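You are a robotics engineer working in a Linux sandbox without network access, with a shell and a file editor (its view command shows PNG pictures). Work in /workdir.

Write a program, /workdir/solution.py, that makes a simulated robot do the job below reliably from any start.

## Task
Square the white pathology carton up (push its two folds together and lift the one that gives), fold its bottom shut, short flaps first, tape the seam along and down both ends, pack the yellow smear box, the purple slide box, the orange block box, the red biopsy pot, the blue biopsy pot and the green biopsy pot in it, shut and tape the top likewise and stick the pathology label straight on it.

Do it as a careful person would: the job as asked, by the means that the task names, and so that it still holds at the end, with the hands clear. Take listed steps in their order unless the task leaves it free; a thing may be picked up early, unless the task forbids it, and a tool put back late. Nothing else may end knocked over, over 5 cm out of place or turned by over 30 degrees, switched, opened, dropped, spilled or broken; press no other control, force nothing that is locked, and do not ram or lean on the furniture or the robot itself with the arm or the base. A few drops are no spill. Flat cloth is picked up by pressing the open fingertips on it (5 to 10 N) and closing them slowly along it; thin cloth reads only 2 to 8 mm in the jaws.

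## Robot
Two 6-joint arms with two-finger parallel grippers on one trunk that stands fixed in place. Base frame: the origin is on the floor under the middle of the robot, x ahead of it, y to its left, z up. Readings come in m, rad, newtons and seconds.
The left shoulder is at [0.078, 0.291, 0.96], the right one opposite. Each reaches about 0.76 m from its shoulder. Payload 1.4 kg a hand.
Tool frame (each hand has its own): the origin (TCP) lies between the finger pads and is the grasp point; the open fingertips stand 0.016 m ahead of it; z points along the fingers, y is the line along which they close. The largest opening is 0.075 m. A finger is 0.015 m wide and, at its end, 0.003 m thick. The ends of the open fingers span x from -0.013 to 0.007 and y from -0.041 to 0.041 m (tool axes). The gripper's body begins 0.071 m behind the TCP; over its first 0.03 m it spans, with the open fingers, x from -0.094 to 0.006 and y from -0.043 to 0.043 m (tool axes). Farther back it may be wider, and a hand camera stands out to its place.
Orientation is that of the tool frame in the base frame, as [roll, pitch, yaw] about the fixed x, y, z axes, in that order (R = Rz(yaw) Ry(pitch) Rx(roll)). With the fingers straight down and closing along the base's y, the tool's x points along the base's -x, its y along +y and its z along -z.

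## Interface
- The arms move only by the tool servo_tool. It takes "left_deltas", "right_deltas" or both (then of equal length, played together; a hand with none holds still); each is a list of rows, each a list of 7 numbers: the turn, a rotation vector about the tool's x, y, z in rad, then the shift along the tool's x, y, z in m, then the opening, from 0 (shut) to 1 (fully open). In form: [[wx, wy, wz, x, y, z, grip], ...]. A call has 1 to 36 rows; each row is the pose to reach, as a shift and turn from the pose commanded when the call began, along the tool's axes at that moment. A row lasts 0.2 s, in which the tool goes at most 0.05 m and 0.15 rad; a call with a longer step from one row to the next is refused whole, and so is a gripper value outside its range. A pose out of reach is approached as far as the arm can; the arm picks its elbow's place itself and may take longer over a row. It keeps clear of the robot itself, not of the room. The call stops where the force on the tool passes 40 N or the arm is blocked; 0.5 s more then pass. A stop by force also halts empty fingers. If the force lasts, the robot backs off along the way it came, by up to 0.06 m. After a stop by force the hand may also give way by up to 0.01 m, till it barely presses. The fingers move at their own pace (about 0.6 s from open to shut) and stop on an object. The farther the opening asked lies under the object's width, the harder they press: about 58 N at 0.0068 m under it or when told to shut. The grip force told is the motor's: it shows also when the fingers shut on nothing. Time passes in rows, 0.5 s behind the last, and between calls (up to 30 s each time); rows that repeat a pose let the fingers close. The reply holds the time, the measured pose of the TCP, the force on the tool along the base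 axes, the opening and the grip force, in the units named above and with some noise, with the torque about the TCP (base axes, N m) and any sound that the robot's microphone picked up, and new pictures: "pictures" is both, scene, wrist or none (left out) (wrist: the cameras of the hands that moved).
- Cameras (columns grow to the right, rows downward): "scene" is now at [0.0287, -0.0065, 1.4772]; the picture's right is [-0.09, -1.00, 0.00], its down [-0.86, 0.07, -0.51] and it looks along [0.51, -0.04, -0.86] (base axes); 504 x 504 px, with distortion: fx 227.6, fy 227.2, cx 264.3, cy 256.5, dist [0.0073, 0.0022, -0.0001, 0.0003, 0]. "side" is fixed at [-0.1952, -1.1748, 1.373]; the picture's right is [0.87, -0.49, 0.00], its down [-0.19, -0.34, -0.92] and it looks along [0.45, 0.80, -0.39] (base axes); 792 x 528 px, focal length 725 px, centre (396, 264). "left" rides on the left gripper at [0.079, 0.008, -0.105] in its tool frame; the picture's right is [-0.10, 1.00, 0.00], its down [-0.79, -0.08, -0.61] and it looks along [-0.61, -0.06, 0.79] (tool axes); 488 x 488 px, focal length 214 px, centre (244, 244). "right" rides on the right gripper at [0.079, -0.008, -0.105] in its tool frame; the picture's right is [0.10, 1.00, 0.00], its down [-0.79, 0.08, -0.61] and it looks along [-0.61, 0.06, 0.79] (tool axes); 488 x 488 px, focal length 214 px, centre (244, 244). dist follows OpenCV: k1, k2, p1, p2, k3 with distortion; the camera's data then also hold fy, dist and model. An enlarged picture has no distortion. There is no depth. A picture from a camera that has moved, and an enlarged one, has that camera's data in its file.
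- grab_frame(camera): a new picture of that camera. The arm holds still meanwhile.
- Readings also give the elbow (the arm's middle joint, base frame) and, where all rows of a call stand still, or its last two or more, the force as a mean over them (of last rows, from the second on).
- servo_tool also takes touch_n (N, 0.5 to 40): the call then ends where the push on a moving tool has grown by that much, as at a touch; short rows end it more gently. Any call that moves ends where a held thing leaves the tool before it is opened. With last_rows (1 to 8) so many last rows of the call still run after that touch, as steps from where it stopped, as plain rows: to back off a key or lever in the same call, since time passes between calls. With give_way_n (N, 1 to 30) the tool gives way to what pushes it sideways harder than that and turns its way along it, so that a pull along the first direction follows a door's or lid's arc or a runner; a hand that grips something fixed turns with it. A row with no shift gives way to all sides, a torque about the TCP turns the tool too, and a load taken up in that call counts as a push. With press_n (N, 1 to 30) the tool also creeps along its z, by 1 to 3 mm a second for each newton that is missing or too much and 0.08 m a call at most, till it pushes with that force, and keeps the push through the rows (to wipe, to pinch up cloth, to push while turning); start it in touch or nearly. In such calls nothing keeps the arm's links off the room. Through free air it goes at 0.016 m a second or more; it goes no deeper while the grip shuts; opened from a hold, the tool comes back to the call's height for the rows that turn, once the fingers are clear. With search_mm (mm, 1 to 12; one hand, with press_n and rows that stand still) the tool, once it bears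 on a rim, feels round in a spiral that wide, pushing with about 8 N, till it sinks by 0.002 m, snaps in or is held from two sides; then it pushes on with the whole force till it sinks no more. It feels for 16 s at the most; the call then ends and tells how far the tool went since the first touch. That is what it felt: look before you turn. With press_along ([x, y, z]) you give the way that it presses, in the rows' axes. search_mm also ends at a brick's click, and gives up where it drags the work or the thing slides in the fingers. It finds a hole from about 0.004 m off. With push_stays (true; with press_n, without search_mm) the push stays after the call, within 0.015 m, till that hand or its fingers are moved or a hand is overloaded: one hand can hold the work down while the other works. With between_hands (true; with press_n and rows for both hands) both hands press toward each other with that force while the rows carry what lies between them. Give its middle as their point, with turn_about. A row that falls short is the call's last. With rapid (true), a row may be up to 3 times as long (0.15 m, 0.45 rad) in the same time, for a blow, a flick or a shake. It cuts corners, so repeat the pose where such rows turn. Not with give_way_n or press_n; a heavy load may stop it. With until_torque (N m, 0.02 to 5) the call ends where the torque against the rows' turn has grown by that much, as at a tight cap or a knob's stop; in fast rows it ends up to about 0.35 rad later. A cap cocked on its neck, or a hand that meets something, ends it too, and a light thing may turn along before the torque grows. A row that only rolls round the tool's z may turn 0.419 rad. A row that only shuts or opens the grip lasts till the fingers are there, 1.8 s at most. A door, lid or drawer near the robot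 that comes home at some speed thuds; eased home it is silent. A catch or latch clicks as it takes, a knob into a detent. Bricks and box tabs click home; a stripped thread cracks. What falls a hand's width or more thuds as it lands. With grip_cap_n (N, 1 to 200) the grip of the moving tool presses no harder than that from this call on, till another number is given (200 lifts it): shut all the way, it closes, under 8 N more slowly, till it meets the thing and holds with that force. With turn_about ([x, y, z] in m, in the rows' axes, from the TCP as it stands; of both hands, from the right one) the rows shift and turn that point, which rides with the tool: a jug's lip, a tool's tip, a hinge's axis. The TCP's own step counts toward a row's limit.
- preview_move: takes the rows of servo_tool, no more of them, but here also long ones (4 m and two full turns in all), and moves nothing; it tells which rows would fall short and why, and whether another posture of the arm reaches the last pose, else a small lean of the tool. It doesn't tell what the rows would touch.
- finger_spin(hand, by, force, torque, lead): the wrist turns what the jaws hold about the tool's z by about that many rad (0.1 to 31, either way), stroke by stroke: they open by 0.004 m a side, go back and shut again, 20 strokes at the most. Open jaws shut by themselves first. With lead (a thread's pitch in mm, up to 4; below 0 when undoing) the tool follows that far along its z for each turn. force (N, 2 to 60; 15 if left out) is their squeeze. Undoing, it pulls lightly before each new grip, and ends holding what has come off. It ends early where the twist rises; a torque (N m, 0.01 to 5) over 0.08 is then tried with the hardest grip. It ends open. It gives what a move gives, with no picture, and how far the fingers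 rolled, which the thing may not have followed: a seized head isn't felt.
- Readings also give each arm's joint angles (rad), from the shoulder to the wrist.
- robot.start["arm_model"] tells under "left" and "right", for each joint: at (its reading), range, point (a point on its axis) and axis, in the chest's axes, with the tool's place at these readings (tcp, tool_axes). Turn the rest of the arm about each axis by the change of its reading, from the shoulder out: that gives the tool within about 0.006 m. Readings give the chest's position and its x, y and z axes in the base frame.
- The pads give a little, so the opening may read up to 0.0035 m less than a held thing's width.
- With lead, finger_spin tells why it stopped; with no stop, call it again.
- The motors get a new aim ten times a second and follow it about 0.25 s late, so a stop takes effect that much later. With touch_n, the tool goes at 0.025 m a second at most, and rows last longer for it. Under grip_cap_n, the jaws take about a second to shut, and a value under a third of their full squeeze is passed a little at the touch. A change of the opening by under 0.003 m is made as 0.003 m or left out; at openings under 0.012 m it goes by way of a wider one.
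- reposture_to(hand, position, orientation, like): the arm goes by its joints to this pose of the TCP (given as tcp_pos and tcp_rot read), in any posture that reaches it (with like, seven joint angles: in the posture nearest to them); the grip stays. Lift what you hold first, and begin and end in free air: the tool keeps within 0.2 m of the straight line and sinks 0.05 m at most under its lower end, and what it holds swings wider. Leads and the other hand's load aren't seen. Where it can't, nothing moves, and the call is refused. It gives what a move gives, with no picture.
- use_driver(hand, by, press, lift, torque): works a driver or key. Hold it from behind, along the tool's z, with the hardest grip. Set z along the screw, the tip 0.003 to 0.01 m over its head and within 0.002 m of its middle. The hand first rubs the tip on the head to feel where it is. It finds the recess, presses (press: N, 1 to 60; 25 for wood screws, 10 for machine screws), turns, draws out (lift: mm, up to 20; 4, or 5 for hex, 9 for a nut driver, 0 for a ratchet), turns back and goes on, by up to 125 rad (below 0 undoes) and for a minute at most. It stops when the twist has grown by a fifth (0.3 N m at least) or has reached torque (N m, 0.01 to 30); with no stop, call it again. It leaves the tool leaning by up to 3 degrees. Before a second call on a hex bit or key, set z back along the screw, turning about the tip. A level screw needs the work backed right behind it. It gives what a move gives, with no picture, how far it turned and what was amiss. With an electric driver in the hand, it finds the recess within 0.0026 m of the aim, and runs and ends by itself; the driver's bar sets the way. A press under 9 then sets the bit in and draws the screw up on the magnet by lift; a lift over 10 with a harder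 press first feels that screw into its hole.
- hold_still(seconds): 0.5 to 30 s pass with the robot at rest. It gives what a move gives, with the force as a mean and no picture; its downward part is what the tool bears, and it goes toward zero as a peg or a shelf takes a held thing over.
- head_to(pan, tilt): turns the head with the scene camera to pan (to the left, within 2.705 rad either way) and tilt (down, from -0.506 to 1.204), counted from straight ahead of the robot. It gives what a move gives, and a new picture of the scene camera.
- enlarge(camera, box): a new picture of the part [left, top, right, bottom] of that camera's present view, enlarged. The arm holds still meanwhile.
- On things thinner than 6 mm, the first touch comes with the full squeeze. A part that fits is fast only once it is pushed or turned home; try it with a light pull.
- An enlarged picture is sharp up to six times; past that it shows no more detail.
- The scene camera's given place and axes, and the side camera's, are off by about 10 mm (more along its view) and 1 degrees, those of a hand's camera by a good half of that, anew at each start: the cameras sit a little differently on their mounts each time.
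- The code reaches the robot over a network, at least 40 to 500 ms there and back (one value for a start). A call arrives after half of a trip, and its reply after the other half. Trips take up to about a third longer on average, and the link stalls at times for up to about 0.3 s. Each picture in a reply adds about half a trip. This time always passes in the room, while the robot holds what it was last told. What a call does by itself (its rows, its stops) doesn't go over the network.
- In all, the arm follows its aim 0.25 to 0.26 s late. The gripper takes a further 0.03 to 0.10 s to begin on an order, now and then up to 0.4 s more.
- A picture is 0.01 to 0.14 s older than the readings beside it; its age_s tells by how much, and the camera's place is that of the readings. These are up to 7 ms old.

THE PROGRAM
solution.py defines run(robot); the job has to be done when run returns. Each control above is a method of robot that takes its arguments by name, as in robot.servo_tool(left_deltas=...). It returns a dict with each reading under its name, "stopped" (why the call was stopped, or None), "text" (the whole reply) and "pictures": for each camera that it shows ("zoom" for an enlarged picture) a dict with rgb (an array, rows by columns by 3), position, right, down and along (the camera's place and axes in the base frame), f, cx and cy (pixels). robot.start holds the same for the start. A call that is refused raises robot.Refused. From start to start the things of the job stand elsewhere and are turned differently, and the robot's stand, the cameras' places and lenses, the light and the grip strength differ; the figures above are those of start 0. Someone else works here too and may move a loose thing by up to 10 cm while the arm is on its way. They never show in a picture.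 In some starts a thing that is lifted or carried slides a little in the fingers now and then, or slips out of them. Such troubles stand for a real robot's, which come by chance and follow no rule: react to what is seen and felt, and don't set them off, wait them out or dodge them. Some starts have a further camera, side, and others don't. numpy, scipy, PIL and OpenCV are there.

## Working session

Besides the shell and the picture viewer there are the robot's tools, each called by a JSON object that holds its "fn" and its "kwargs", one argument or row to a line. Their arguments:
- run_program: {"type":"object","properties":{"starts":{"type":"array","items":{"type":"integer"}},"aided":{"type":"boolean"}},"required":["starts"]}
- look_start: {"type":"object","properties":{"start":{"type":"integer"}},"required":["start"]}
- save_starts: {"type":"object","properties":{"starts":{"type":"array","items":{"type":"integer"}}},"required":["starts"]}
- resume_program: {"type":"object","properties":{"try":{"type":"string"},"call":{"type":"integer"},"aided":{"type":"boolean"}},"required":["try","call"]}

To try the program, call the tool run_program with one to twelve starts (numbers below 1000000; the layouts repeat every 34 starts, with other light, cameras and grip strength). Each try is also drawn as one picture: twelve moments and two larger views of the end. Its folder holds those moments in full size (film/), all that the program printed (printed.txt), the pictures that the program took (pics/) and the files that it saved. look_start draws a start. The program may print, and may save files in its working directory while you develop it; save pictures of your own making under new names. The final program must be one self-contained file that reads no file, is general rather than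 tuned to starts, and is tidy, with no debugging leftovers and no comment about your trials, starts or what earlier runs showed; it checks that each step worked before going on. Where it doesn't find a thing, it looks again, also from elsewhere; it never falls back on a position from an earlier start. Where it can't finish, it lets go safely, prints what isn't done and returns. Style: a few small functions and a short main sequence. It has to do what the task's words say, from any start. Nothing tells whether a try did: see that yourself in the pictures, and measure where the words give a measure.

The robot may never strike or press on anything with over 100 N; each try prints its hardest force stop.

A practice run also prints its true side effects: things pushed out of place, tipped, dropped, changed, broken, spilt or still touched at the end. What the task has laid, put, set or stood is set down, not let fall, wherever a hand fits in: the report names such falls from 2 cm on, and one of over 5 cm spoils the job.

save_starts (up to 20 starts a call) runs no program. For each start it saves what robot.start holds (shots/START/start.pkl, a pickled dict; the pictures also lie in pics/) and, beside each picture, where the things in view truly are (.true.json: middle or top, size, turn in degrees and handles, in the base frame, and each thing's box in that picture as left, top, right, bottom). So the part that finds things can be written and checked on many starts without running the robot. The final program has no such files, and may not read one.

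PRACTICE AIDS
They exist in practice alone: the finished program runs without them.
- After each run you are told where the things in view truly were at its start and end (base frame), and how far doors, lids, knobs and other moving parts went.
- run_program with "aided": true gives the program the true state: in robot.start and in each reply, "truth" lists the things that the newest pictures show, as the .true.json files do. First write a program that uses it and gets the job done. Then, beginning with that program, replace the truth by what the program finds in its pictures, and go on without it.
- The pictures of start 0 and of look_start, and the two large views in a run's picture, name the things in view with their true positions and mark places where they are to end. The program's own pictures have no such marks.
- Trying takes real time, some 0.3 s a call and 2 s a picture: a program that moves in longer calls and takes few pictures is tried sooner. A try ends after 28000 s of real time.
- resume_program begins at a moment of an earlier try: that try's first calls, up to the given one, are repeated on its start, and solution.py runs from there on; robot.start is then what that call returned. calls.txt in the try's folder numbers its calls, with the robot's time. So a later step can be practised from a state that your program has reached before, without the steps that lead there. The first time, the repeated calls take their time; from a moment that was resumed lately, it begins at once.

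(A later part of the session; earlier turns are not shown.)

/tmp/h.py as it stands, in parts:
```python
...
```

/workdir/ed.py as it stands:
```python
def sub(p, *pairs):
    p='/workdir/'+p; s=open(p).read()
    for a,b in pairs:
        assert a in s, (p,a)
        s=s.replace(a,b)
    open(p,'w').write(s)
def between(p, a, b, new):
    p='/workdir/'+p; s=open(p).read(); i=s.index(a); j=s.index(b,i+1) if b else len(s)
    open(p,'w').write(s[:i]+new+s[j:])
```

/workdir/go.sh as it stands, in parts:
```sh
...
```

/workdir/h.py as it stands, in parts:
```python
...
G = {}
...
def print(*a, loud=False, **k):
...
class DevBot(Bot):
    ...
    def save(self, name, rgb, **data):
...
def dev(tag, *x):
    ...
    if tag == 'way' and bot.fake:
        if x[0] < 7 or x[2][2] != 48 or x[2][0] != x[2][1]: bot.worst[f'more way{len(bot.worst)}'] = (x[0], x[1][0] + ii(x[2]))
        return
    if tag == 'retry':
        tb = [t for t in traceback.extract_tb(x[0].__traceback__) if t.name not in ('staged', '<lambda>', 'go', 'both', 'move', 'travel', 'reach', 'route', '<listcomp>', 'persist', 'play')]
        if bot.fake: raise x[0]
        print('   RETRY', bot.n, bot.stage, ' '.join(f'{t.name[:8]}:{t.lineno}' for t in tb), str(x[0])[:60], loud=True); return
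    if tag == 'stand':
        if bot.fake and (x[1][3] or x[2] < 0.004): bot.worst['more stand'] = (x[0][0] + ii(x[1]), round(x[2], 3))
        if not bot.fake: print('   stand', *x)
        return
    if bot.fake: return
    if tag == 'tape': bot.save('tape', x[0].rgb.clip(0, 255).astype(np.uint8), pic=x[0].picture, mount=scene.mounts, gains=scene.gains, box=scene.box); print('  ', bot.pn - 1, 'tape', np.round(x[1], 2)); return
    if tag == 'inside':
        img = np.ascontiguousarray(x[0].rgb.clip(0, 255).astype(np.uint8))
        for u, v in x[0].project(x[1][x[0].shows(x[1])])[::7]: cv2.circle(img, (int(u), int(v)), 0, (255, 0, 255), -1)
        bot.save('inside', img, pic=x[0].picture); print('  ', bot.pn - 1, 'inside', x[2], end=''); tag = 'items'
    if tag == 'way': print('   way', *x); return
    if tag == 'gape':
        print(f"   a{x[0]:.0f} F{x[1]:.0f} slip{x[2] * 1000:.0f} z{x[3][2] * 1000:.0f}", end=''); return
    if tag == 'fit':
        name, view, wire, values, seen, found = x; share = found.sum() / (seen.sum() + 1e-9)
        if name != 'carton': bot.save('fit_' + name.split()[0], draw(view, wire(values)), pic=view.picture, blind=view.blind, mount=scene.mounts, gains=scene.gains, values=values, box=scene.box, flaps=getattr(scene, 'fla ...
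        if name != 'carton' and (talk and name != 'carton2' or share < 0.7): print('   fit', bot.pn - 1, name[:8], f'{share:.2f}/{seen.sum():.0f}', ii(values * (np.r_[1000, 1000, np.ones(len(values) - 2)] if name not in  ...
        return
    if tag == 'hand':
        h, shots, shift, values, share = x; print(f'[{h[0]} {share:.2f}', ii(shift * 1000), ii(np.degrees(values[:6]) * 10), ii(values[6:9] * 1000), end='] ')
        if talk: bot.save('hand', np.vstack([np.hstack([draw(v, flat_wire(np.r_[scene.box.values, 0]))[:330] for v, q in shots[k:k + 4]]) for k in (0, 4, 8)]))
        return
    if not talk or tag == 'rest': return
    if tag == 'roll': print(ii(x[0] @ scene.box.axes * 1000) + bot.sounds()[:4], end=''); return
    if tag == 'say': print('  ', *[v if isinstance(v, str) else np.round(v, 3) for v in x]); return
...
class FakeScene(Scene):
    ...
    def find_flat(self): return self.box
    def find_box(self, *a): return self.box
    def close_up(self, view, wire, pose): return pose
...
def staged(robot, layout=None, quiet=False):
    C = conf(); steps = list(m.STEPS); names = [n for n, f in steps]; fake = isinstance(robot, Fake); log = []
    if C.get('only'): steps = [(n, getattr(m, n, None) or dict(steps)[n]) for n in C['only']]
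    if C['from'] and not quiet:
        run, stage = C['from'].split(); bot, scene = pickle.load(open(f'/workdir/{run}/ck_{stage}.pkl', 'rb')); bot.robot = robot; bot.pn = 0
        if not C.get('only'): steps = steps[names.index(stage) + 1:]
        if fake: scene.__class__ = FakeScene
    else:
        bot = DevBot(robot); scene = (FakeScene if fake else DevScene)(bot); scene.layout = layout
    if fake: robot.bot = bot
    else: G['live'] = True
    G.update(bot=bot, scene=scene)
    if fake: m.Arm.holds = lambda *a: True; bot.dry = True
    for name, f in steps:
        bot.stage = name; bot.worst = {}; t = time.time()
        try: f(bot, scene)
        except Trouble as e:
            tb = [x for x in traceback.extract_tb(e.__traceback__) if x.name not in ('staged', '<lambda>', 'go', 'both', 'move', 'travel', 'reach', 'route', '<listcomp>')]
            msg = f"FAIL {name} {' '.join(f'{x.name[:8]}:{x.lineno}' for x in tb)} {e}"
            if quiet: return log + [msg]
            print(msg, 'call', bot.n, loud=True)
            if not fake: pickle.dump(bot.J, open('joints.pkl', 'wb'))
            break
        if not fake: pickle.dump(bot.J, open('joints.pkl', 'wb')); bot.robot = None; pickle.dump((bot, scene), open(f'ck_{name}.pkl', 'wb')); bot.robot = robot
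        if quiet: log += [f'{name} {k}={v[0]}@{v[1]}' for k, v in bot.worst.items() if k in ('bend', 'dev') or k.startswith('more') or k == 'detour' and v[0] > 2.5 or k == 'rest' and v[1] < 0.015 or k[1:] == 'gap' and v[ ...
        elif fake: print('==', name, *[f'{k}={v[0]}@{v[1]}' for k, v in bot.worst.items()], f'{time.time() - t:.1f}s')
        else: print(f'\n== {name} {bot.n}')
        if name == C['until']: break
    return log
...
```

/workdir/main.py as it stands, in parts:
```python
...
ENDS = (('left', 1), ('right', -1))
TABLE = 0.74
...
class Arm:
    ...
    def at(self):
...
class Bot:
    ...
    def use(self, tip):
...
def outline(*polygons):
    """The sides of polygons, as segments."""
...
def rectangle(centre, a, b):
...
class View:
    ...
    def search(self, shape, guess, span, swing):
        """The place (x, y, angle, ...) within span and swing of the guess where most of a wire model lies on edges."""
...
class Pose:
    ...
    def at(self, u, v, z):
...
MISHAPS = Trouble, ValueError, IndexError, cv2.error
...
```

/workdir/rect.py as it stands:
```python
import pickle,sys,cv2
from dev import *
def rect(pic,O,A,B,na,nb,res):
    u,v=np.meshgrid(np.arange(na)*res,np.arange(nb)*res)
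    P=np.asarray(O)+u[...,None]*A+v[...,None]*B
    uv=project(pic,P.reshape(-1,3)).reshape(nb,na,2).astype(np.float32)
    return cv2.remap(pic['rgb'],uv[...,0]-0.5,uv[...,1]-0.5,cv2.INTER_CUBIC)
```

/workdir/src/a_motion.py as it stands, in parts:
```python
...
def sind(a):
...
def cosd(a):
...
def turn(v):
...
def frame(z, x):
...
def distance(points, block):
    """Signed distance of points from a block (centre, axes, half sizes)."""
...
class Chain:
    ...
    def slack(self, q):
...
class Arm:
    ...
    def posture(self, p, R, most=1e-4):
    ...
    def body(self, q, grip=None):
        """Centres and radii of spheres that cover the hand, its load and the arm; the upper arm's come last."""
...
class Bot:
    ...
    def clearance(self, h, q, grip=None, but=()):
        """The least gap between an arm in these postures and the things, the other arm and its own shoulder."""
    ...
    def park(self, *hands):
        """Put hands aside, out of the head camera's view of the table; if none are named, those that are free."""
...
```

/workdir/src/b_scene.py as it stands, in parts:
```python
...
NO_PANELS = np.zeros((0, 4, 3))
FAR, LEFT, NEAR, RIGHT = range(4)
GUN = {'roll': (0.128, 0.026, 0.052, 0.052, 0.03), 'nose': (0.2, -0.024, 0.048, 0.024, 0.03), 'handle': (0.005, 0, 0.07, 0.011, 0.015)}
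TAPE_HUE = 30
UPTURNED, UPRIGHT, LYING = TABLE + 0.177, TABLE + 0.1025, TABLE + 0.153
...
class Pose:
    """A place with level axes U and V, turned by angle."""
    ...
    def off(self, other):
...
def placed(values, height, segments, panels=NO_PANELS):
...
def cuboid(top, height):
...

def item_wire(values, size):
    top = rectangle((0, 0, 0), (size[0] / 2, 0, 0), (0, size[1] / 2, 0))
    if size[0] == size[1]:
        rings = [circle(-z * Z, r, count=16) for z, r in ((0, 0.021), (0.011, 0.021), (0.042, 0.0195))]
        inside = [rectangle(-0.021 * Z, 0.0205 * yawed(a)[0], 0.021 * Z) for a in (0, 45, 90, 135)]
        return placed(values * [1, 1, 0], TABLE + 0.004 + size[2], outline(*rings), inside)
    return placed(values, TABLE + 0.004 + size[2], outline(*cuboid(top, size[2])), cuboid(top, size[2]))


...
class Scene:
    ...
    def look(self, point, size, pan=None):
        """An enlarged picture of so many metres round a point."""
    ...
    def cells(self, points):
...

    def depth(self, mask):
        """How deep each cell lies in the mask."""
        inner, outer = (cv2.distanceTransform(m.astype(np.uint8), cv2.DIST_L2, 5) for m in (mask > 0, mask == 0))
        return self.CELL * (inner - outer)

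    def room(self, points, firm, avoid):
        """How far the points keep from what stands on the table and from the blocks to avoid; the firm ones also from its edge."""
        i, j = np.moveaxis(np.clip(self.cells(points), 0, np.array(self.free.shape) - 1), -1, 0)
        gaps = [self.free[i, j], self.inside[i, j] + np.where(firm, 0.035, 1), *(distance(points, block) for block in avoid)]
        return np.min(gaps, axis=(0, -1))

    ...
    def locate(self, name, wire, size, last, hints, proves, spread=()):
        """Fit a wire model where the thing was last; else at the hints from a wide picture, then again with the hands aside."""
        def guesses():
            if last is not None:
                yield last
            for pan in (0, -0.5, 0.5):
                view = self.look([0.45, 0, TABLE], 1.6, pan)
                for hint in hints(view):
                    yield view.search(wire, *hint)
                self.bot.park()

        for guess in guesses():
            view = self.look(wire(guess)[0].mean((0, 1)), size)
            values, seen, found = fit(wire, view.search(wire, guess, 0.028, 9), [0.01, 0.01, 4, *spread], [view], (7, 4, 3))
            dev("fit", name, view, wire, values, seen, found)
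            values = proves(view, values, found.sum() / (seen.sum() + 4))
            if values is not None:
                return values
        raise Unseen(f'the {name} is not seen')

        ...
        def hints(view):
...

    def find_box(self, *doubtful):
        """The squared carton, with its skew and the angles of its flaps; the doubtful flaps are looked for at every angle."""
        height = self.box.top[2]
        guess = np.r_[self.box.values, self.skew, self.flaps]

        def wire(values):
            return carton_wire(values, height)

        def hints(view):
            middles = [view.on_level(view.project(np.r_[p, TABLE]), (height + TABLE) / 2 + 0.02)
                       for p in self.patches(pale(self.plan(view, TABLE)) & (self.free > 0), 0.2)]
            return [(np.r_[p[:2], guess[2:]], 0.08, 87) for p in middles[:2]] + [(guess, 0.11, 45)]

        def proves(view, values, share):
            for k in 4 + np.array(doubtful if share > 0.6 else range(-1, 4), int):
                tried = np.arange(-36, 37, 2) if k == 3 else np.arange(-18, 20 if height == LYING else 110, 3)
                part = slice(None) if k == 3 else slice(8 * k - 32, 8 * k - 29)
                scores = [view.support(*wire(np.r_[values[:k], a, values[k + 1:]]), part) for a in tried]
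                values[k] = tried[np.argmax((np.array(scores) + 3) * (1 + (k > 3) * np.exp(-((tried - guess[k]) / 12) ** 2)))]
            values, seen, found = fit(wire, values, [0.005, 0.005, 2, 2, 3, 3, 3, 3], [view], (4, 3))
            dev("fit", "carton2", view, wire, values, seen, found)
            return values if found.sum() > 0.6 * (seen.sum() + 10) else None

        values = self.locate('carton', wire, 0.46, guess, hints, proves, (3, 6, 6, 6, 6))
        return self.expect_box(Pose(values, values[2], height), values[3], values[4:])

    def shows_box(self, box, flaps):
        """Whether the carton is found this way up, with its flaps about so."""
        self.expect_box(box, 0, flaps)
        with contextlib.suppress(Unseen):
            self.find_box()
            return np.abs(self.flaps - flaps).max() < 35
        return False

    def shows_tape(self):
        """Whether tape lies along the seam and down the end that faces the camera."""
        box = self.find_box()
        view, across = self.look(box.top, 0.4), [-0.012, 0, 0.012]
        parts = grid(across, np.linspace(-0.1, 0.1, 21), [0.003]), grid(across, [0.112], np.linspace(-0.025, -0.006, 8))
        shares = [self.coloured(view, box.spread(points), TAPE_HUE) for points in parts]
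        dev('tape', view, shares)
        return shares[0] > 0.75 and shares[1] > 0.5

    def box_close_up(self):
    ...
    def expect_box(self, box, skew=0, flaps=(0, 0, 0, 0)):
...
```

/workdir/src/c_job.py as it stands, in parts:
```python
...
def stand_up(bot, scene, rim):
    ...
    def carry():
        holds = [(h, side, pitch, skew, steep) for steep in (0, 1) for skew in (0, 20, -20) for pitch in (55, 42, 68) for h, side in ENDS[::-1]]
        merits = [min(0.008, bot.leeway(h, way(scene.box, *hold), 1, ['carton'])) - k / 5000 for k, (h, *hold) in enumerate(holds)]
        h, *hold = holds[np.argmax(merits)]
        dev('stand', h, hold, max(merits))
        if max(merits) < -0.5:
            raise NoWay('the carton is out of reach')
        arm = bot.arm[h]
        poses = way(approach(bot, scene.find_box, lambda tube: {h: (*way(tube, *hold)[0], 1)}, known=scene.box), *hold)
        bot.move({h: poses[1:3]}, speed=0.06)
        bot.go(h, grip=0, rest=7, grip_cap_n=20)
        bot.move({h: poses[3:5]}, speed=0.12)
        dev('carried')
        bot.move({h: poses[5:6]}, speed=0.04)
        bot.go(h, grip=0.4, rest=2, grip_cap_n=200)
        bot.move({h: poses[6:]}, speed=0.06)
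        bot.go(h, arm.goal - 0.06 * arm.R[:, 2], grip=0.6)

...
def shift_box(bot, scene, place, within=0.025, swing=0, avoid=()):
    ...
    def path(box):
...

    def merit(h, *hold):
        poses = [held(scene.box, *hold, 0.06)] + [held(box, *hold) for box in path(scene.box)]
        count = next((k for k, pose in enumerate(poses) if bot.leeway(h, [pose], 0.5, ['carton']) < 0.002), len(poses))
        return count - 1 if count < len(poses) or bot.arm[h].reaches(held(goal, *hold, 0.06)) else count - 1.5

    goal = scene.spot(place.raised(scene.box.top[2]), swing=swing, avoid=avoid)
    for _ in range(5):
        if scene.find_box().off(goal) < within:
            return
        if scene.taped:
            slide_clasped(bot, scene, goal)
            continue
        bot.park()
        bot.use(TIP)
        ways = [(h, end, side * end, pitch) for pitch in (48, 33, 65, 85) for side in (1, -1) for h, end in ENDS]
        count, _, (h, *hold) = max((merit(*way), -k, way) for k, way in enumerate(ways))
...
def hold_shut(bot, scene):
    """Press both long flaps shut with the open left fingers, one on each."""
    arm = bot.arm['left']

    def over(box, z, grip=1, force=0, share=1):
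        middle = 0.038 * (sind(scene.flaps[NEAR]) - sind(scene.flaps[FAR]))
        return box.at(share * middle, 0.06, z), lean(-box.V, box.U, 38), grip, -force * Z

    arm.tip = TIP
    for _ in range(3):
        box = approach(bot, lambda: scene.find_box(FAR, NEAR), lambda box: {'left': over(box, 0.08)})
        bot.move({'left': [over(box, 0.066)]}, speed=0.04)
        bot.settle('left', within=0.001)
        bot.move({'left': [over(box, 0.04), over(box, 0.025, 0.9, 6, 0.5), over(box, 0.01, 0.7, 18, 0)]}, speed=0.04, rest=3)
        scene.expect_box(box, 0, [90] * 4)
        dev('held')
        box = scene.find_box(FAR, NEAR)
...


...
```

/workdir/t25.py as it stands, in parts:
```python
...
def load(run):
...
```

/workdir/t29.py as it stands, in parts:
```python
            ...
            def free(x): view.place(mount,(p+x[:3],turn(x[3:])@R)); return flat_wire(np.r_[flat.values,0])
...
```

```bash
cd /workdir && python - <<'E'
from ed import *
sub('src/b_scene.py', ('''def item_wire(values, size):''', '''def taped_wire(values, height):
    faces = cuboid(rectangle(0.002 * Z, (0.0775, 0, 0), (0, 0.1125, 0)), height - TABLE + 0.002)
    tape = rectangle(0.002 * Z, (0.024, 0, 0), (0, 0.1125, 0))
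    return placed(values, height, np.vstack([outline(*faces), outline(tape)[1::2]]), faces)


def item_wire(values, size):'''),
("FAR, LEFT, NEAR, RIGHT = range(4)\n", "FAR, LEFT, NEAR, RIGHT = range(4)\nSHUT = 90, 120, 90, 120\n"),
('''        """Fit a wire model where the thing was last; else at the hints from a wide picture, then again with the hands aside."""
        def guesses():
            if last is not None:
                yield last
            for pan in (0, -0.5, 0.5):
                view = self.look([0.45, 0, TABLE], 1.6, pan)
                for hint in hints(view):
                    yield view.search(wire, *hint)
                self.bot.park()
''', '''        """Fit a wire model where the thing was last, then there again with the hands aside, then at the hints from wide pictures."""
        def guesses():
            if last is not None:
                yield last
                self.bot.park()
                yield last
            for pan in (0, -0.5, 0.5):
                view = self.look([0.45, 0, TABLE], 1.6, pan)
                for hint in hints(view):
                    yield view.search(wire, *hint)
'''),
("    def find_box(self, *doubtful):", "    def find_box(self, *doubtful, least=0.6):"),
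('''            return values if found.sum() > 0.6 * (seen.sum() + 10) else None

        values = self.locate('carton', wire, 0.46, guess, hints, proves, (3, 6, 6, 6, 6))
''', '''            return values if found.sum() > least * (seen.sum() + 10) and self.lookup(self.free, values) > 0.02 else None

        if self.taped and height != LYING:
            with contextlib.suppress(Unseen):
                values = self.locate('taped carton', lambda values: taped_wire(values, height), 0.46, guess, hints,
                                     lambda view, values, share: values if share > 0.68 else None, [1] * 5)
                return self.expect_box(Pose(values, values[2], height), 0, SHUT)
        values = self.locate('carton', wire, 0.46, guess, hints, proves, (3, 6, 6, 6, 6))
'''),
("            self.find_box()\n            return np.abs", "            self.find_box(least=0.67)\n            return np.abs"),
("        dev('tape', view, shares)\n", "        dev('tape', view, shares)\n        self.taped = shares[0] > 0.3\n"),
('''    def depth(self, mask):''', '''    def lookup(self, chart, points):
        return chart[tuple(np.moveaxis(np.clip(self.cells(points), 0, np.array(chart.shape) - 1), -1, 0))]

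    def depth(self, mask):'''),
('''        i, j = np.moveaxis(np.clip(self.cells(points), 0, np.array(self.free.shape) - 1), -1, 0)
        gaps = [self.free[i, j], self.inside[i, j] + np.where(firm, 0.035, 1), *(''', '''        gaps = [self.lookup(self.free, points), self.lookup(self.inside, points) + np.where(firm, 0.035, 1), *('''))
sub('src/c_job.py', ("scene.expect_box(box, 0, [90] * 4)", "scene.expect_box(box, 0, SHUT)"),
("        if scene.find_box().off(goal) < within:", "        if scene.find_box(FAR, NEAR).off(goal) < within:"),
("for steep in (0, 1) for skew in (0, 20, -20) for pitch in (55, 42, 68) for h, side in ENDS[::-1]]", "for pitch in (55, 62, 68, 50) for steep in (0, 1) for skew in (0, 20, -20) for h, side in ENDS[::-1]]"))
sub('h.py', ("def find_box(self, *a): return self.box", "def find_box(self, *a, **k): return self.box"),
("if bot.fake and (x[1][3] or x[2] < 0.004)", "if bot.fake and (x[1][3] or x[2] < 0.004 or x[1][1] != 55)"))
E
NOROUTE=1 CUT=330 TAIL=40 G=-0.012 S=0 ./go.sh "" stand2 "all" all; grep -n "standing = " src/b_scene.py
```

```text
3 | stand more stand=l[1 50 -20 0]@-0.0
5 | gunturn rest=[30 -39 69]@0.013
6 | stand more stand=l[1 50 -20 0]@-0.007
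20 | stand more stand=l[1 55 0 1]@0.007
23 | stand more stand=r[-1 55 0 1]@0.007 | longs more way0=7@l[1 -1 48]
26 | stand more stand=l[1 55 0 1]@0.002
32 | gunturn rest=[26 -10 -59]@0.009
33 | gunturn rest=[35 -39 58]@0.012
404:        standing = 0.08, 0.113, -0.18, 0.004 + 0.076 * cosd(min(flaps))
```

```bash
cd /workdir && cat > s20.py <<'E'
import pickle, sys, h
from h import *
P = builtins.print
bot, scene = pickle.load(open('runs/110_start40/ck_square.pkl', 'rb')); G.update(bot=bot, scene=scene); m.dev = lambda *a: None
bot.use(np.zeros(3)); P(scene.box.values)
def first(tube, side, pitch, skew):
    R = frame(sind(pitch) * tube.U - cosd(pitch) * Z, side * np.cross(Z, tube.U))
    p = tube.at(-0.0505, 0, 0) - 0.056 * R[:, 2]
    low, inward = p - 0.044 * cosd(pitch) * Z, 0.4 * side * max(-side * p[1], 0) * np.array([0, 1, 0])
    return [(p, R @ turn([0, np.radians(skew), 0])) for p, R in [(low - 0.05 * tube.U, R), (low, R), (p, R), (p + 0.11 * Z + inward, R)]]
for tube in (scene.box, Pose((0.41, 0.06), -5, LYING), Pose((0.43, 0.06), -5, LYING)):
  P(tube.values)
  for hand, side in ENDS:
    for pitch, skew in ((55, 0), (55, 20), (55, -20), (50, 0), (50, -20)):
        arm = bot.arm[hand]; qs = [arm.posture(*pose) for pose in first(tube, side, pitch, skew)]; out = []
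        for q in qs:
            if q is None: out.append(None); continue
            c, r = arm.body(q, 1); gaps = {k: round(float((distance(c, b) - r)[:-6].min()), 3) for k, b in bot.things.items() if k not in ('carton', 'table')}; k = min(gaps, key=gaps.get)
            out.append((k[:5], gaps[k], round(float(bot.clearance(hand, q, 1, ('carton', 'table'))), 3), round(float(arm.chain.slack(q)), 2)))
        P(' ', hand, pitch, skew, out)
E
OMP_NUM_THREADS=1 python s20.py; python - <<'E'
import pickle,glob,sys
sys.path.insert(0,'/workdir')
import h
for f in sorted(glob.glob('/workdir/runs/110_start*/ck_square.pkl')):
    b,s=pickle.load(open(f,'rb')); print(f[14:26], s.box.values)
E
```

```text
[ 0.404  0.065 -1.121]
[ 0.404  0.065 -1.121]
  left 55 0 [('mast', 0.019, 0.019, 0.62), ('mast', 0.056, 0.056, 0.69), ('mast', 0.056, 0.056, 0.69), ('mast', 0.055, 0.055, 0.69)]
  left 55 20 [('mast', 0.025, 0.025, 0.57), ('mast', 0.054, 0.054, 0.55), ('mast', 0.054, 0.054, 0.55), ('mast', 0.056, 0.056, 0.27)]
  left 55 -20 [('mast', 0.024, 0.024, 0.37), ('platf', 0.059, 0.059, 0.4), ('mast', 0.069, 0.069, 0.46), ('mast', 0.069, 0.069, 0.8)]
  left 50 0 [('mast', 0.028, 0.028, 0.72), ('mast', 0.063, 0.063, 0.78), ('mast', 0.063, 0.063, 0.78), ('mast', 0.064, 0.064, 0.74)]
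  left 50 -20 [('platf', 0.035, 0.035, 0.42), ('platf', 0.067, 0.067, 0.46), ('mast', 0.076, 0.076, 0.53), ('mast', 0.076, 0.076, 0.89)]
  right 55 0 [('mast', 0.007, 0.007, 0.57), ('mast', 0.032, 0.032, 0.59), ('mast', 0.032, 0.032, 0.59), ('mast', 0.035, 0.035, 0.56)]
  right 55 20 [None, ('mast', 0.041, 0.041, 0.07), None, None]
  right 55 -20 [('mast', 0.009, 0.009, 0.71), ('mast', 0.037, 0.037, 0.8), ('mast', 0.037, 0.037, 0.8), ('mast', 0.042, 0.042, 0.81)]
  right 50 0 [('mast', 0.013, 0.013, 0.66), ('mast', 0.037, 0.037, 0.68), ('mast', 0.038, 0.038, 0.68), ('mast', 0.041, 0.041, 0.46)]
  right 50 -20 [('mast', 0.016, 0.016, 0.8), ('mast', 0.044, 0.044, 0.88), ('mast', 0.044, 0.044, 0.88), ('mast', 0.049, 0.049, 0.9)]
[ 0.41  0.06 -5.  ]
  left 55 0 [('mast', 0.022, 0.022, 0.65), ('mast', 0.061, 0.061, 0.67), ('mast', 0.06, 0.06, 0.72), ('mast', 0.06, 0.06, 0.74)]
  left 55 20 [('mast', 0.028, 0.028, 0.56), ('mast', 0.057, 0.057, 0.55), ('mast', 0.058, 0.058, 0.55), ('mast', 0.056, 0.056, 0.41)]
  left 55 -20 [('platf', 0.032, 0.032, 0.31), ('platf', 0.063, 0.063, 0.37), ('mast', 0.078, 0.078, 0.42), ('mast', 0.078, 0.078, 0.77)]
  left 50 0 [('mast', 0.033, 0.033, 0.69), ('mast', 0.069, 0.069, 0.73), ('mast', 0.069, 0.069, 0.79), ('mast', 0.068, 0.068, 0.82)]
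  left 50 -20 [('platf', 0.039, 0.039, 0.37), ('platf', 0.071, 0.071, 0.44), ('mast', 0.085, 0.085, 0.51), ('mast', 0.085, 0.085, 0.87)]
  right 55 0 [('mast', 0.01, 0.01, 0.56), ('mast', 0.035, 0.035, 0.58), ('mast', 0.035, 0.035, 0.58), ('mast', 0.039, 0.039, 0.45)]
  right 55 20 [None, None, None, None]
  right 55 -20 [('mast', 0.009, 0.009, 0.67), ('mast', 0.039, 0.039, 0.76), ('mast', 0.039, 0.039, 0.76), ('mast', 0.043, 0.043, 0.77)]
  right 50 0 [('mast', 0.016, 0.016, 0.65), ('mast', 0.041, 0.041, 0.67), ('mast', 0.041, 0.041, 0.67), ('mast', 0.046, 0.046, 0.37)]
  right 50 -20 [('mast', 0.017, 0.017, 0.76), ('mast', 0.046, 0.046, 0.84), ('mast', 0.046, 0.046, 0.84), ('mast', 0.051, 0.051, 0.86)]
[ 0.43  0.06 -5.  ]
  left 55 0 [('mast', 0.039, 0.039, 0.64), ('mast', 0.074, 0.074, 0.68), ('mast', 0.074, 0.074, 0.73), ('mast', 0.073, 0.073, 0.78)]
  left 55 20 [('mast', 0.041, 0.041, 0.55), ('mast', 0.067, 0.067, 0.56), ('mast', 0.067, 0.067, 0.56), ('mast', 0.068, 0.068, 0.5)]
  left 55 -20 [('platf', 0.043, 0.043, 0.32), ('platf', 0.079, 0.079, 0.4), ('mast', 0.091, 0.091, 0.45), ('mast', 0.091, 0.091, 0.79)]
  left 50 0 [('platf', 0.049, 0.049, 0.69), ('mast', 0.08, 0.08, 0.75), ('mast', 0.08, 0.08, 0.81), ('mast', 0.081, 0.081, 0.86)]
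  left 50 -20 [('platf', 0.051, 0.051, 0.39), ('platf', 0.087, 0.087, 0.47), ('mast', 0.098, 0.098, 0.54), ('mast', 0.098, 0.098, 0.89)]
  right 55 0 [('mast', 0.02, 0.02, 0.57), ('mast', 0.045, 0.045, 0.59), ('mast', 0.045, 0.045, 0.59), ('mast', 0.05, 0.05, 0.51)]
  right 55 20 [None, None, None, None]
  right 55 -20 [('mast', 0.021, 0.021, 0.71), ('mast', 0.05, 0.05, 0.79), ('mast', 0.05, 0.05, 0.79), ('mast', 0.056, 0.056, 0.81)]
  right 50 0 [('mast', 0.026, 0.026, 0.66), ('mast', 0.051, 0.051, 0.68), ('mast', 0.05, 0.05, 0.68), ('mast', 0.056, 0.056, 0.41)]
  right 50 -20 [('mast', 0.028, 0.028, 0.79), ('mast', 0.056, 0.056, 0.87), ('mast', 0.057, 0.057, 0.87), ('mast', 0.063, 0.063, 0.89)]
110_start39/ [0.42  0.134 1.83 ]
110_start40/ [ 0.404  0.065 -1.121]
110_start43/ [0.448 0.049 4.62 ]
110_start49/ [ 0.446  0.077 -0.368]
110_start54/ [ 0.436  0.15  20.136]
110_start55/ [0.477 0.034 5.725]
110_start57/ [ 0.481  0.02  -0.656]
110_start59/ [ 0.496  0.101 -1.413]
110_start60/ [ 0.444  0.114 13.952]
110_start62/ [0.438 0.05  2.39 ]
110_start66/ [  0.422   0.132 -15.367]
110_start67/ [0.487 0.109 0.865]
```

```bash
cd /workdir && python - <<'E'
from ed import *
sub('src/c_job.py', ("(low - 0.05 * tube.U, R)", "(low - 0.04 * tube.U, R)"))
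sub('h.py', ("        except Trouble as e:\n            tb", "        except MISHAPS as e:\n            tb"), ("if name != 'carton': bot.save('fit_'", "if name != 'carton': bot.save('fit_'"), ("talk and name != 'carton2' or share < 0.7", "talk and name not in ('carton2', 'taped carton') or share < 0.7"))
E
(CUT=200 TAIL=30 G=-0.012 S=0 ./go.sh "" rub "all" 25 > /tmp/d1.txt &  sleep 3; OMP_NUM_THREADS=1 python h.py 6 2>&1 | tail -30 | cut -c1-200 > /tmp/d2.txt; wait); cat /tmp/d1.txt | cut -c1-150; tail -8 /tmp/d2.txt; cat conf.json
```

```text
== survey 0.0s
== calL 1.2s
== calR 1.3s
== square lgap=0.018@touch_fo:1278 lslack=0.589@slide_fl:1251 rgap=0.014@touch_fo:1278 rslack=0.658@square_u:1336 1.0s
== stand rgap=0.033@carry:1391 rslack=0.202@carry:1398 1.8s
== shorts lgap=0.036@fold_sho:1449 lslack=0.406@plough:1430 rgap=0.036@fold_sho:1449 rslack=0.303@fold_sho:1451 detour=1.5@plough:1423 1.0s
== gunturn rgap=0.018@take_gun:1695 rslack=0.561@take_gun:1700 rest=[36 -40 58]@0.045 0.4s
== longs lgap=0.028@fold_lon:1541 lslack=0.413@fold_lon:1545 rgap=0.046@press_sh:1524 rslack=0.204@fold_lon:1543 0.8s
== tape lgap=0.02@hold_dow:1793 lslack=0.432@tape:1858 rgap=0.03@roll_alo:1769 rslack=0.226@take_gun:1695 detour=1.5@put_down:1207 0.9s
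== tipover lgap=0.069@carry_cl:1610 lslack=0.278@clasp:1602 rgap=0.067@clasp:1602 rslack=0.45@clasp:1602 0.3s
== stand2 detour=1.2@carry:1390 rgap=0.082@carry:1391 rslack=0.534@carry:1398 1.3s
== yellow lgap=0.111@put_item:1958 lslack=0.671@put_item:1959 detour=0.9@put_item:1949 0.3s
== purple more pur=21@ detour=0.9@grip_ite:1902 lgap=0.113@put_item:1958 lslack=0.347@take_ite:1934 1.4s
== orange lgap=0.091@put_item:1951 lslack=0.613@take_ite:1934 detour=0.9@put_item:1949 0.5s
== red lgap=0.103@put_item:1958 lslack=0.547@take_ite:1934 0.4s
== swap lgap=0.078@shift_bo:1513 lslack=0.73@let_go:1479 0.3s
== shift rgap=0.078@pinch:1471 rslack=0.484@let_go:1479 0.4s
== blue lgap=0.102@put_item:1951 lslack=0.42@take_ite:1934 detour=1.1@put_item:1949 0.4s
== green lgap=0.105@put_item:1953 lslack=0.365@grip_ite:1903 detour=1.1@put_item:1949 0.4s
== shorts2 detour=1.2@plough:1423 lgap=0.009@plough:1430 lslack=0.559@plough:1432 rgap=0.009@plough:1430 rslack=0.509@plough:1426 0.9s
== longs2 lgap=0.028@fold_lon:1541 lslack=0.101@fold_lon:1545 rgap=0.046@press_sh:1524 rslack=0.606@fold_lon:1543 detour=1.4@fold_lon:1557 0.7s
== tape2 lgap=0.02@hold_dow:1793 lslack=0.432@tape:1858 rgap=0.03@tape_dow:1818 rslack=0.226@take_gun:1695 0.6s
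== turn lgap=0.069@carry_cl:1610 lslack=0.278@clasp:1602 rgap=0.004@carry_cl:1610 rslack=0.49@clasp:1602 0.3s
== gunback rgap=0.045@take_gun:1695 rslack=0.485@put_down:1211 0.2s
== stick rgap=0.071@take_lab:2021 rslack=0.257@take_lab:2021 detour=1.0@stick_la:2043 0.2s
== rub lgap=0.165@rub_labe:2063 lslack=0.647@rub_labe:2067 0.1s
== green lgap=0.082@put_item:1951 lslack=0.553@take_ite:1934 detour=1.1@put_item:1949 0.4s
== shorts2 detour=1.2@plough:1423 lgap=0.009@plough:1430 lslack=0.559@plough:1432 rgap=0.008@plough:1430 rslack=0.509@plough:1426 0.9s
== longs2 lgap=0.028@fold_lon:1541 lslack=0.101@fold_lon:1545 rgap=0.046@press_sh:1524 rslack=0.607@fold_lon:1543 detour=1.4@fold_lon:1557 0.7s
== tape2 lgap=0.02@hold_dow:1793 lslack=0.432@tape:1858 rgap=0.01@take_gun:1695 rslack=0.22@take_gun:1695 0.7s
== turn lgap=0.069@carry_cl:1610 lslack=0.279@clasp:1602 rgap=0.021@carry_cl:1610 rslack=0.49@clasp:1602 0.3s
== gunback rgap=0.021@take_gun:1695 rslack=0.694@take_gun:1695 0.2s
== stick rgap=0.094@take_lab:2021 rslack=0.557@take_lab:2024 0.2s
== rub lgap=0.17@rub_labe:2063 lslack=0.647@rub_labe:2067 0.1s
{"from": "", "until": "rub", "talk": ["all"], "only": []}
```

```bash
cd /workdir && cat conf.json && head -30 solution.py && ls runs | tail -15
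```

```text
{"from": "", "until": "rub", "talk": ["all"], "only": []}import sys; sys.path.insert(0,'/workdir')
from h import staged
def run(robot): staged(robot)
109_start33
109_start5
109_start9
110_start39
110_start40
110_start43
110_start49
110_start54
110_start55
110_start57
110_start59
110_start60
110_start62
110_start66
110_start67
```

{"fn": "run_program", "kwargs": {
  "starts": [74,77,91,101,89,96,93,87,88,71,99,69],
  "aided": true
}}

```text
start 74: the program ran to its end; ended at 1880 s after 1160 calls; force stops 0; side effects: none; picture: runs/111_start74/film.png
truly, at the start (base frame, m): white pathology carton middle [0.451, 0.075, 0.742], turned -72.0 degrees; yellow smear box middle [0.339, 0.296, 0.755], turned -10.0 degrees; white pathology carton inside top [0.409, 0.061, 0.818], turned -72.0 degrees; purple slide box middle [0.373, 0.462, 0.759], turned -9.0 degrees; orange block box middle [0.356, 0.379, 0.761], turned -16.0 degrees; red biopsy pot middle [0.466, 0.443, 0.765], turned -12.0 degrees; blue biopsy pot middle [0.449, 0.36, 0.765], turned -12.0 degrees; green biopsy pot middle [0.432, 0.277, 0.765], turned -12.0 degrees; pathology label middle [0.416, -0.459, 0.815], turned -75.0 degrees; specimen tray middle [0.395, 0.371, 0.746], turned -12.0 degrees; white pathology carton left bottom flap middle [0.359, 0.082, 0.748], turned to 0.0 degrees (shut 90.0, open 0.0); white pathology carton front bottom flap middle [0.367, 0.047, 0.742], turned to 0.0 degrees (shut 90.0, open 0.0); white pathology carton back bottom flap middle [0.413, -0.095, 0.751], turned to 0.0 degrees (shut 90.0, open 0.0); white pathology carton left wall middle [0.44, 0.108, 0.748], turned to 2.0 degrees (shut 90.0, open 0.0); white pathology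 carton right bottom flap middle [0.428, -0.127, 0.744], turned to -0.0 degrees (shut 90.0, open 0.0); white pathology carton back wall middle [0.498, -0.068, 0.751], turned to 178.0 degrees (shut 90.0, open 0.0)
truly, at the end (base frame, m): white pathology carton middle [0.435, 0.012, 0.792], turned 89.0 degrees; yellow smear box middle [0.476, 0.016, 0.756], turned 90.0 degrees; white pathology carton inside top [0.511, 0.01, 0.748], turned 89.0 degrees; purple slide box middle [0.545, 0.008, 0.762], turned 88.0 degrees; orange block box middle [0.481, 0.088, 0.764], turned 88.0 degrees; red biopsy pot middle [0.549, 0.076, 0.768], turned 145.0 degrees; blue biopsy pot middle [0.543, -0.053, 0.768], turned -33.0 degrees; green biopsy pot middle [0.478, -0.05, 0.768], turned -19.0 degrees; pathology label middle [0.476, 0.006, 0.845], turned -1.0 degrees; label feeder middle [0.441, -0.452, 0.777], turned -75.0 degrees; specimen tray middle [0.395, 0.371, 0.746], turned -12.0 degrees; red tape gun middle [0.431, -0.273, 0.769], turned -13.0 degrees
truly, parts that move: white pathology carton left bottom flap turns from 90 (shut) to 0 (open) degrees: 0 at the start, 0 to 147.9 on the way, 89.7 at the end; white pathology carton front bottom flap turns from 90 (shut) to 0 (open) degrees: 0 at the start, -0.1 to 90.4 on the way, 90 at the end; white pathology carton back bottom flap turns from 90 (shut) to 0 (open) degrees: 0 at the start, -20.3 to 90.3 on the way, 90 at the end; white pathology carton left wall turns from 90 (shut) to 0 (open) degrees: 2 at the start, 2 to 135 on the way, 88.9 at the end; white pathology carton right bottom flap turns from 90 (shut) to 0 (open) degrees: -0 at the start, -0.2 to 141.4 on the way, 89.7 at the end; white pathology carton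 back wall turns from 90 (shut) to 0 (open) degrees: 178 at the start, 45 to 178 on the way, 91.1 at the end; white pathology carton left top flap turns from 90 (shut) to 0 (open) degrees: 0 at the start, -0.3 to 129.9 on the way, 89.9 at the end; white pathology carton front top flap turns from 90 (shut) to 0 (open) degrees: 0 at the start, -11.2 to 90.3 on the way, 90.2 at the end
   NOTE 498 tape ['the left forearm leant on something, up to 8 N']
   NOTE 499 tape ['the left forearm leant on something, up to 10 N']
   NOTE 571 stand2 ["right hand out of reach, approached as far as the arm can: row 1 (row 1: the arm can't take that pose from this posture; short by 0.0 m and 0.052 rad)"]
   NOTE 618 purple ['stopped in row 7 (left hand): the held thing left the tool; the commanded pose is now the measured one']
   RETRY 618 purple pack:1977 take_ite:1934 stopped in row 7 (left hand): the held thing left the tool;

start 77: the program ran to its end; ended at 2590 s after 1517 calls; force stops 1, the hardest at 40 N; side effects: none; picture: runs/111_start77/film.png
truly, at the start (base frame, m): white pathology carton middle [0.477, 0.031, 0.742], turned -83.0 degrees; yellow smear box middle [0.528, 0.404, 0.755], turned 158.0 degrees; white pathology carton inside top [0.433, 0.026, 0.818], turned -83.0 degrees; purple slide box middle [0.458, 0.249, 0.759], turned 159.0 degrees; orange block box middle [0.493, 0.327, 0.761], turned 152.0 degrees; red biopsy pot middle [0.372, 0.288, 0.765], turned 156.0 degrees; blue biopsy pot middle [0.407, 0.366, 0.765], turned 156.0 degrees; green biopsy pot middle [0.442, 0.443, 0.765], turned 156.0 degrees; pathology label middle [0.49, -0.513, 0.815], turned -106.0 degrees; white pathology carton front bottom flap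 middle [0.389, 0.021, 0.742], turned to 0.0 degrees (shut 90.0, open 0.0); white pathology carton left bottom flap middle [0.389, 0.056, 0.748], turned to 0.0 degrees (shut 90.0, open 0.0); specimen tray middle [0.457, 0.343, 0.746], turned 156.0 degrees; white pathology carton back bottom flap middle [0.407, -0.128, 0.751], turned to 0.0 degrees (shut 90.0, open 0.0); white pathology carton right bottom flap middle [0.415, -0.162, 0.744], turned to -0.0 degrees (shut 90.0, open 0.0); white pathology carton left wall middle [0.473, 0.066, 0.748], turned to 2.0 degrees (shut 90.0, open 0.0); white pathology carton back wall middle [0.495, -0.118, 0.751], turned to 178.0 degrees (shut 90.0, open 0.0)
truly, at the end (base frame, m): white pathology carton middle [0.427, 0.019, 0.792], turned 92.0 degrees; yellow smear box middle [0.466, 0.023, 0.756], turned -88.0 degrees; white pathology carton inside top [0.504, 0.021, 0.748], turned 92.0 degrees; purple slide box middle [0.539, 0.017, 0.761], turned -86.0 degrees; orange block box middle [0.496, 0.095, 0.77], turned -97.0 degrees; red biopsy pot middle [0.536, 0.084, 0.768], turned -29.0 degrees; blue biopsy pot middle [0.54, -0.046, 0.768], turned 123.0 degrees; green biopsy pot middle [0.475, -0.047, 0.768], turned 127.0 degrees; pathology label middle [0.471, 0.017, 0.846], turned 2.0 degrees; label feeder middle [0.515, -0.52, 0.777], turned -106.0 degrees; specimen tray middle [0.457, 0.346, 0.746], turned 156.0 degrees; red tape gun middle [0.478, -0.351, 0.769], turned 0.0 degrees
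truly, parts that move: white pathology carton front bottom flap turns from 90 (shut) to 0 (open) degrees: 0 at the start, -1.5 to 90.3 on the way, 90 at the end; white pathology carton left bottom flap turns from 90 (shut) to 0 (open) degrees: 0 at the start, 0 to 150.9 on the way, 89.7 at the end; white pathology carton back bottom flap turns from 90 (shut) to 0 (open) degrees: 0 at the start, -12.5 to 90.3 on the way, 90 at the end; white pathology carton right bottom flap turns from 90 (shut) to 0 (open) degrees: -0 at the start, -0.2 to 127.2 on the way, 89.7 at the end; white pathology carton left wall turns from 90 (shut) to 0 (open) degrees: 2 at the start, 2 to 135 on the way, 89.7 at the end; white pathology carton back wall turns from 90 (shut) to 0 (open) degrees: 178 at the start, 45 to 178 on the way, 90.3 at the end; white pathology carton right wall turns from 90 (shut) to 0 (open) degrees: 2 at the start, 2 to 135 on the way, 89.7 at the end; white pathology carton left top flap turns from 90 (shut) to 0 (open) degrees: 0 at the start, -4.8 to 130 on the way, 89.9 at the end
   NOTE 183 square ['stopped in row 3 (left hand): the force on the tool passed its limit at 40 N (the readings are from after the stop); the commanded pose is now the measured one']
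   RETRY 183 square square_u:1323 lift_fol:1306 <genexpr:1306 gives:1301 stopped in row 3 (left hand): the force on the tool passed i
   NOTE 388 shorts ['right hand out of reach, approached as far as the arm can: row 6 (row 6: joint 4 at its end (1 is at the shoulder); short by 0.007 m and 0.07 rad)']
   RETRY 388 shorts fold_sho:1446 plough:1423 approach:1195 call:34 call:317 row 1 steps farther than a row can; nothing moved
   NOTE 514 longs ['stopped in row 11 (left hand): the held thing left the tool; the commanded pose is now the measured one']
   RETRY 541 longs fold_lon:1560 the long flaps do not stay down
   RETRY 637 tape tape:1853 tape_up:1782 roll_alo:1773 the roller has lost the carton
   NOTE 847 purple ['left hand out of reach, approached as far as the arm can: row 3 (row 3: joint 4 at its end (1 is at the shoulder); short by 0.024 m and 0.035 rad)']
   RETRY 850 purple pack:1977 take_ite:1925 grip_ite:1902 approach:1199 find_ite:1140 locate:950 guesses:943 park:480 settle:389 a hand is held up
   NOTE 852 purple ['left hand out of reach, approached as far as the arm can: row 1 (row 1: joint 4 at its end (1 is at the shoulder); short by 0.014 m and 0.017 rad)']
   NOTE 1207 longs2 ["left hand out of reach, approached as far as the arm can: row 9 (row 9: the arm would meet the robot's body; short by 0.002 m and 0.052 rad)"]
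   NOTE 1208 longs2 ["left hand out of reach, approached as far as the arm can: row 1 (row 1: the arm would meet the robot's body; short by 0.025 m and 0.227 rad)"]
   NOTE 1237 longs2 ['left hand out of reach, approached as far as the arm can: row 17 (row 17: joint 4 at its end (1 is at the shoulder); short by 0.01 m and 0.017 rad)']
   RETRY 1239 longs2 fold_lon:1560 the long flaps do not stay down
   NOTE 1241 longs2 ['left hand out of reach, approached as far as the arm can: row 1 (row 1: joint 4 at its end (1 is at the shoulder); short by 0.027 m and 0.052 rad)']

start 91: the program ran to its end; ended at 2019 s after 1097 calls; force stops 0; side effects: none; picture: runs/111_start91/film.png
truly, at the start (base frame, m): white pathology carton middle [0.52, -0.032, 0.742], turned -91.0 degrees; yellow smear box middle [0.471, 0.225, 0.755], turned -12.0 degrees; white pathology carton inside top [0.476, -0.031, 0.818], turned -91.0 degrees; purple slide box middle [0.511, 0.39, 0.759], turned -11.0 degrees; orange block box middle [0.491, 0.308, 0.761], turned -18.0 degrees; red biopsy pot middle [0.604, 0.368, 0.765], turned -14.0 degrees; blue biopsy pot middle [0.584, 0.285, 0.765], turned -14.0 degrees; green biopsy pot middle [0.564, 0.203, 0.765], turned -14.0 degrees; pathology label middle [0.492, -0.554, 0.815], turned -81.0 degrees; white pathology carton front bottom flap middle [0.432, -0.03, 0.742], turned to 0.0 degrees (shut 90.0, open 0.0); white pathology carton left bottom flap middle [0.436, 0.005, 0.748], turned to 0.0 degrees (shut 90.0, open 0.0); white pathology carton back bottom flap middle [0.429, -0.18, 0.751], turned to 0.0 degrees (shut 90.0, open 0.0); white pathology carton right bottom flap middle [0.432, -0.215, 0.744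], turned to -0.0 degrees (shut 90.0, open 0.0); white pathology carton left wall middle [0.521, 0.003, 0.748], turned to 2.0 degrees (shut 90.0, open 0.0); white pathology carton back wall middle [0.517, -0.182, 0.751], turned to 178.0 degrees (shut 90.0, open 0.0); white pathology carton right wall middle [0.517, -0.217, 0.744], turned to 2.0 degrees (shut 90.0, open 0.0)
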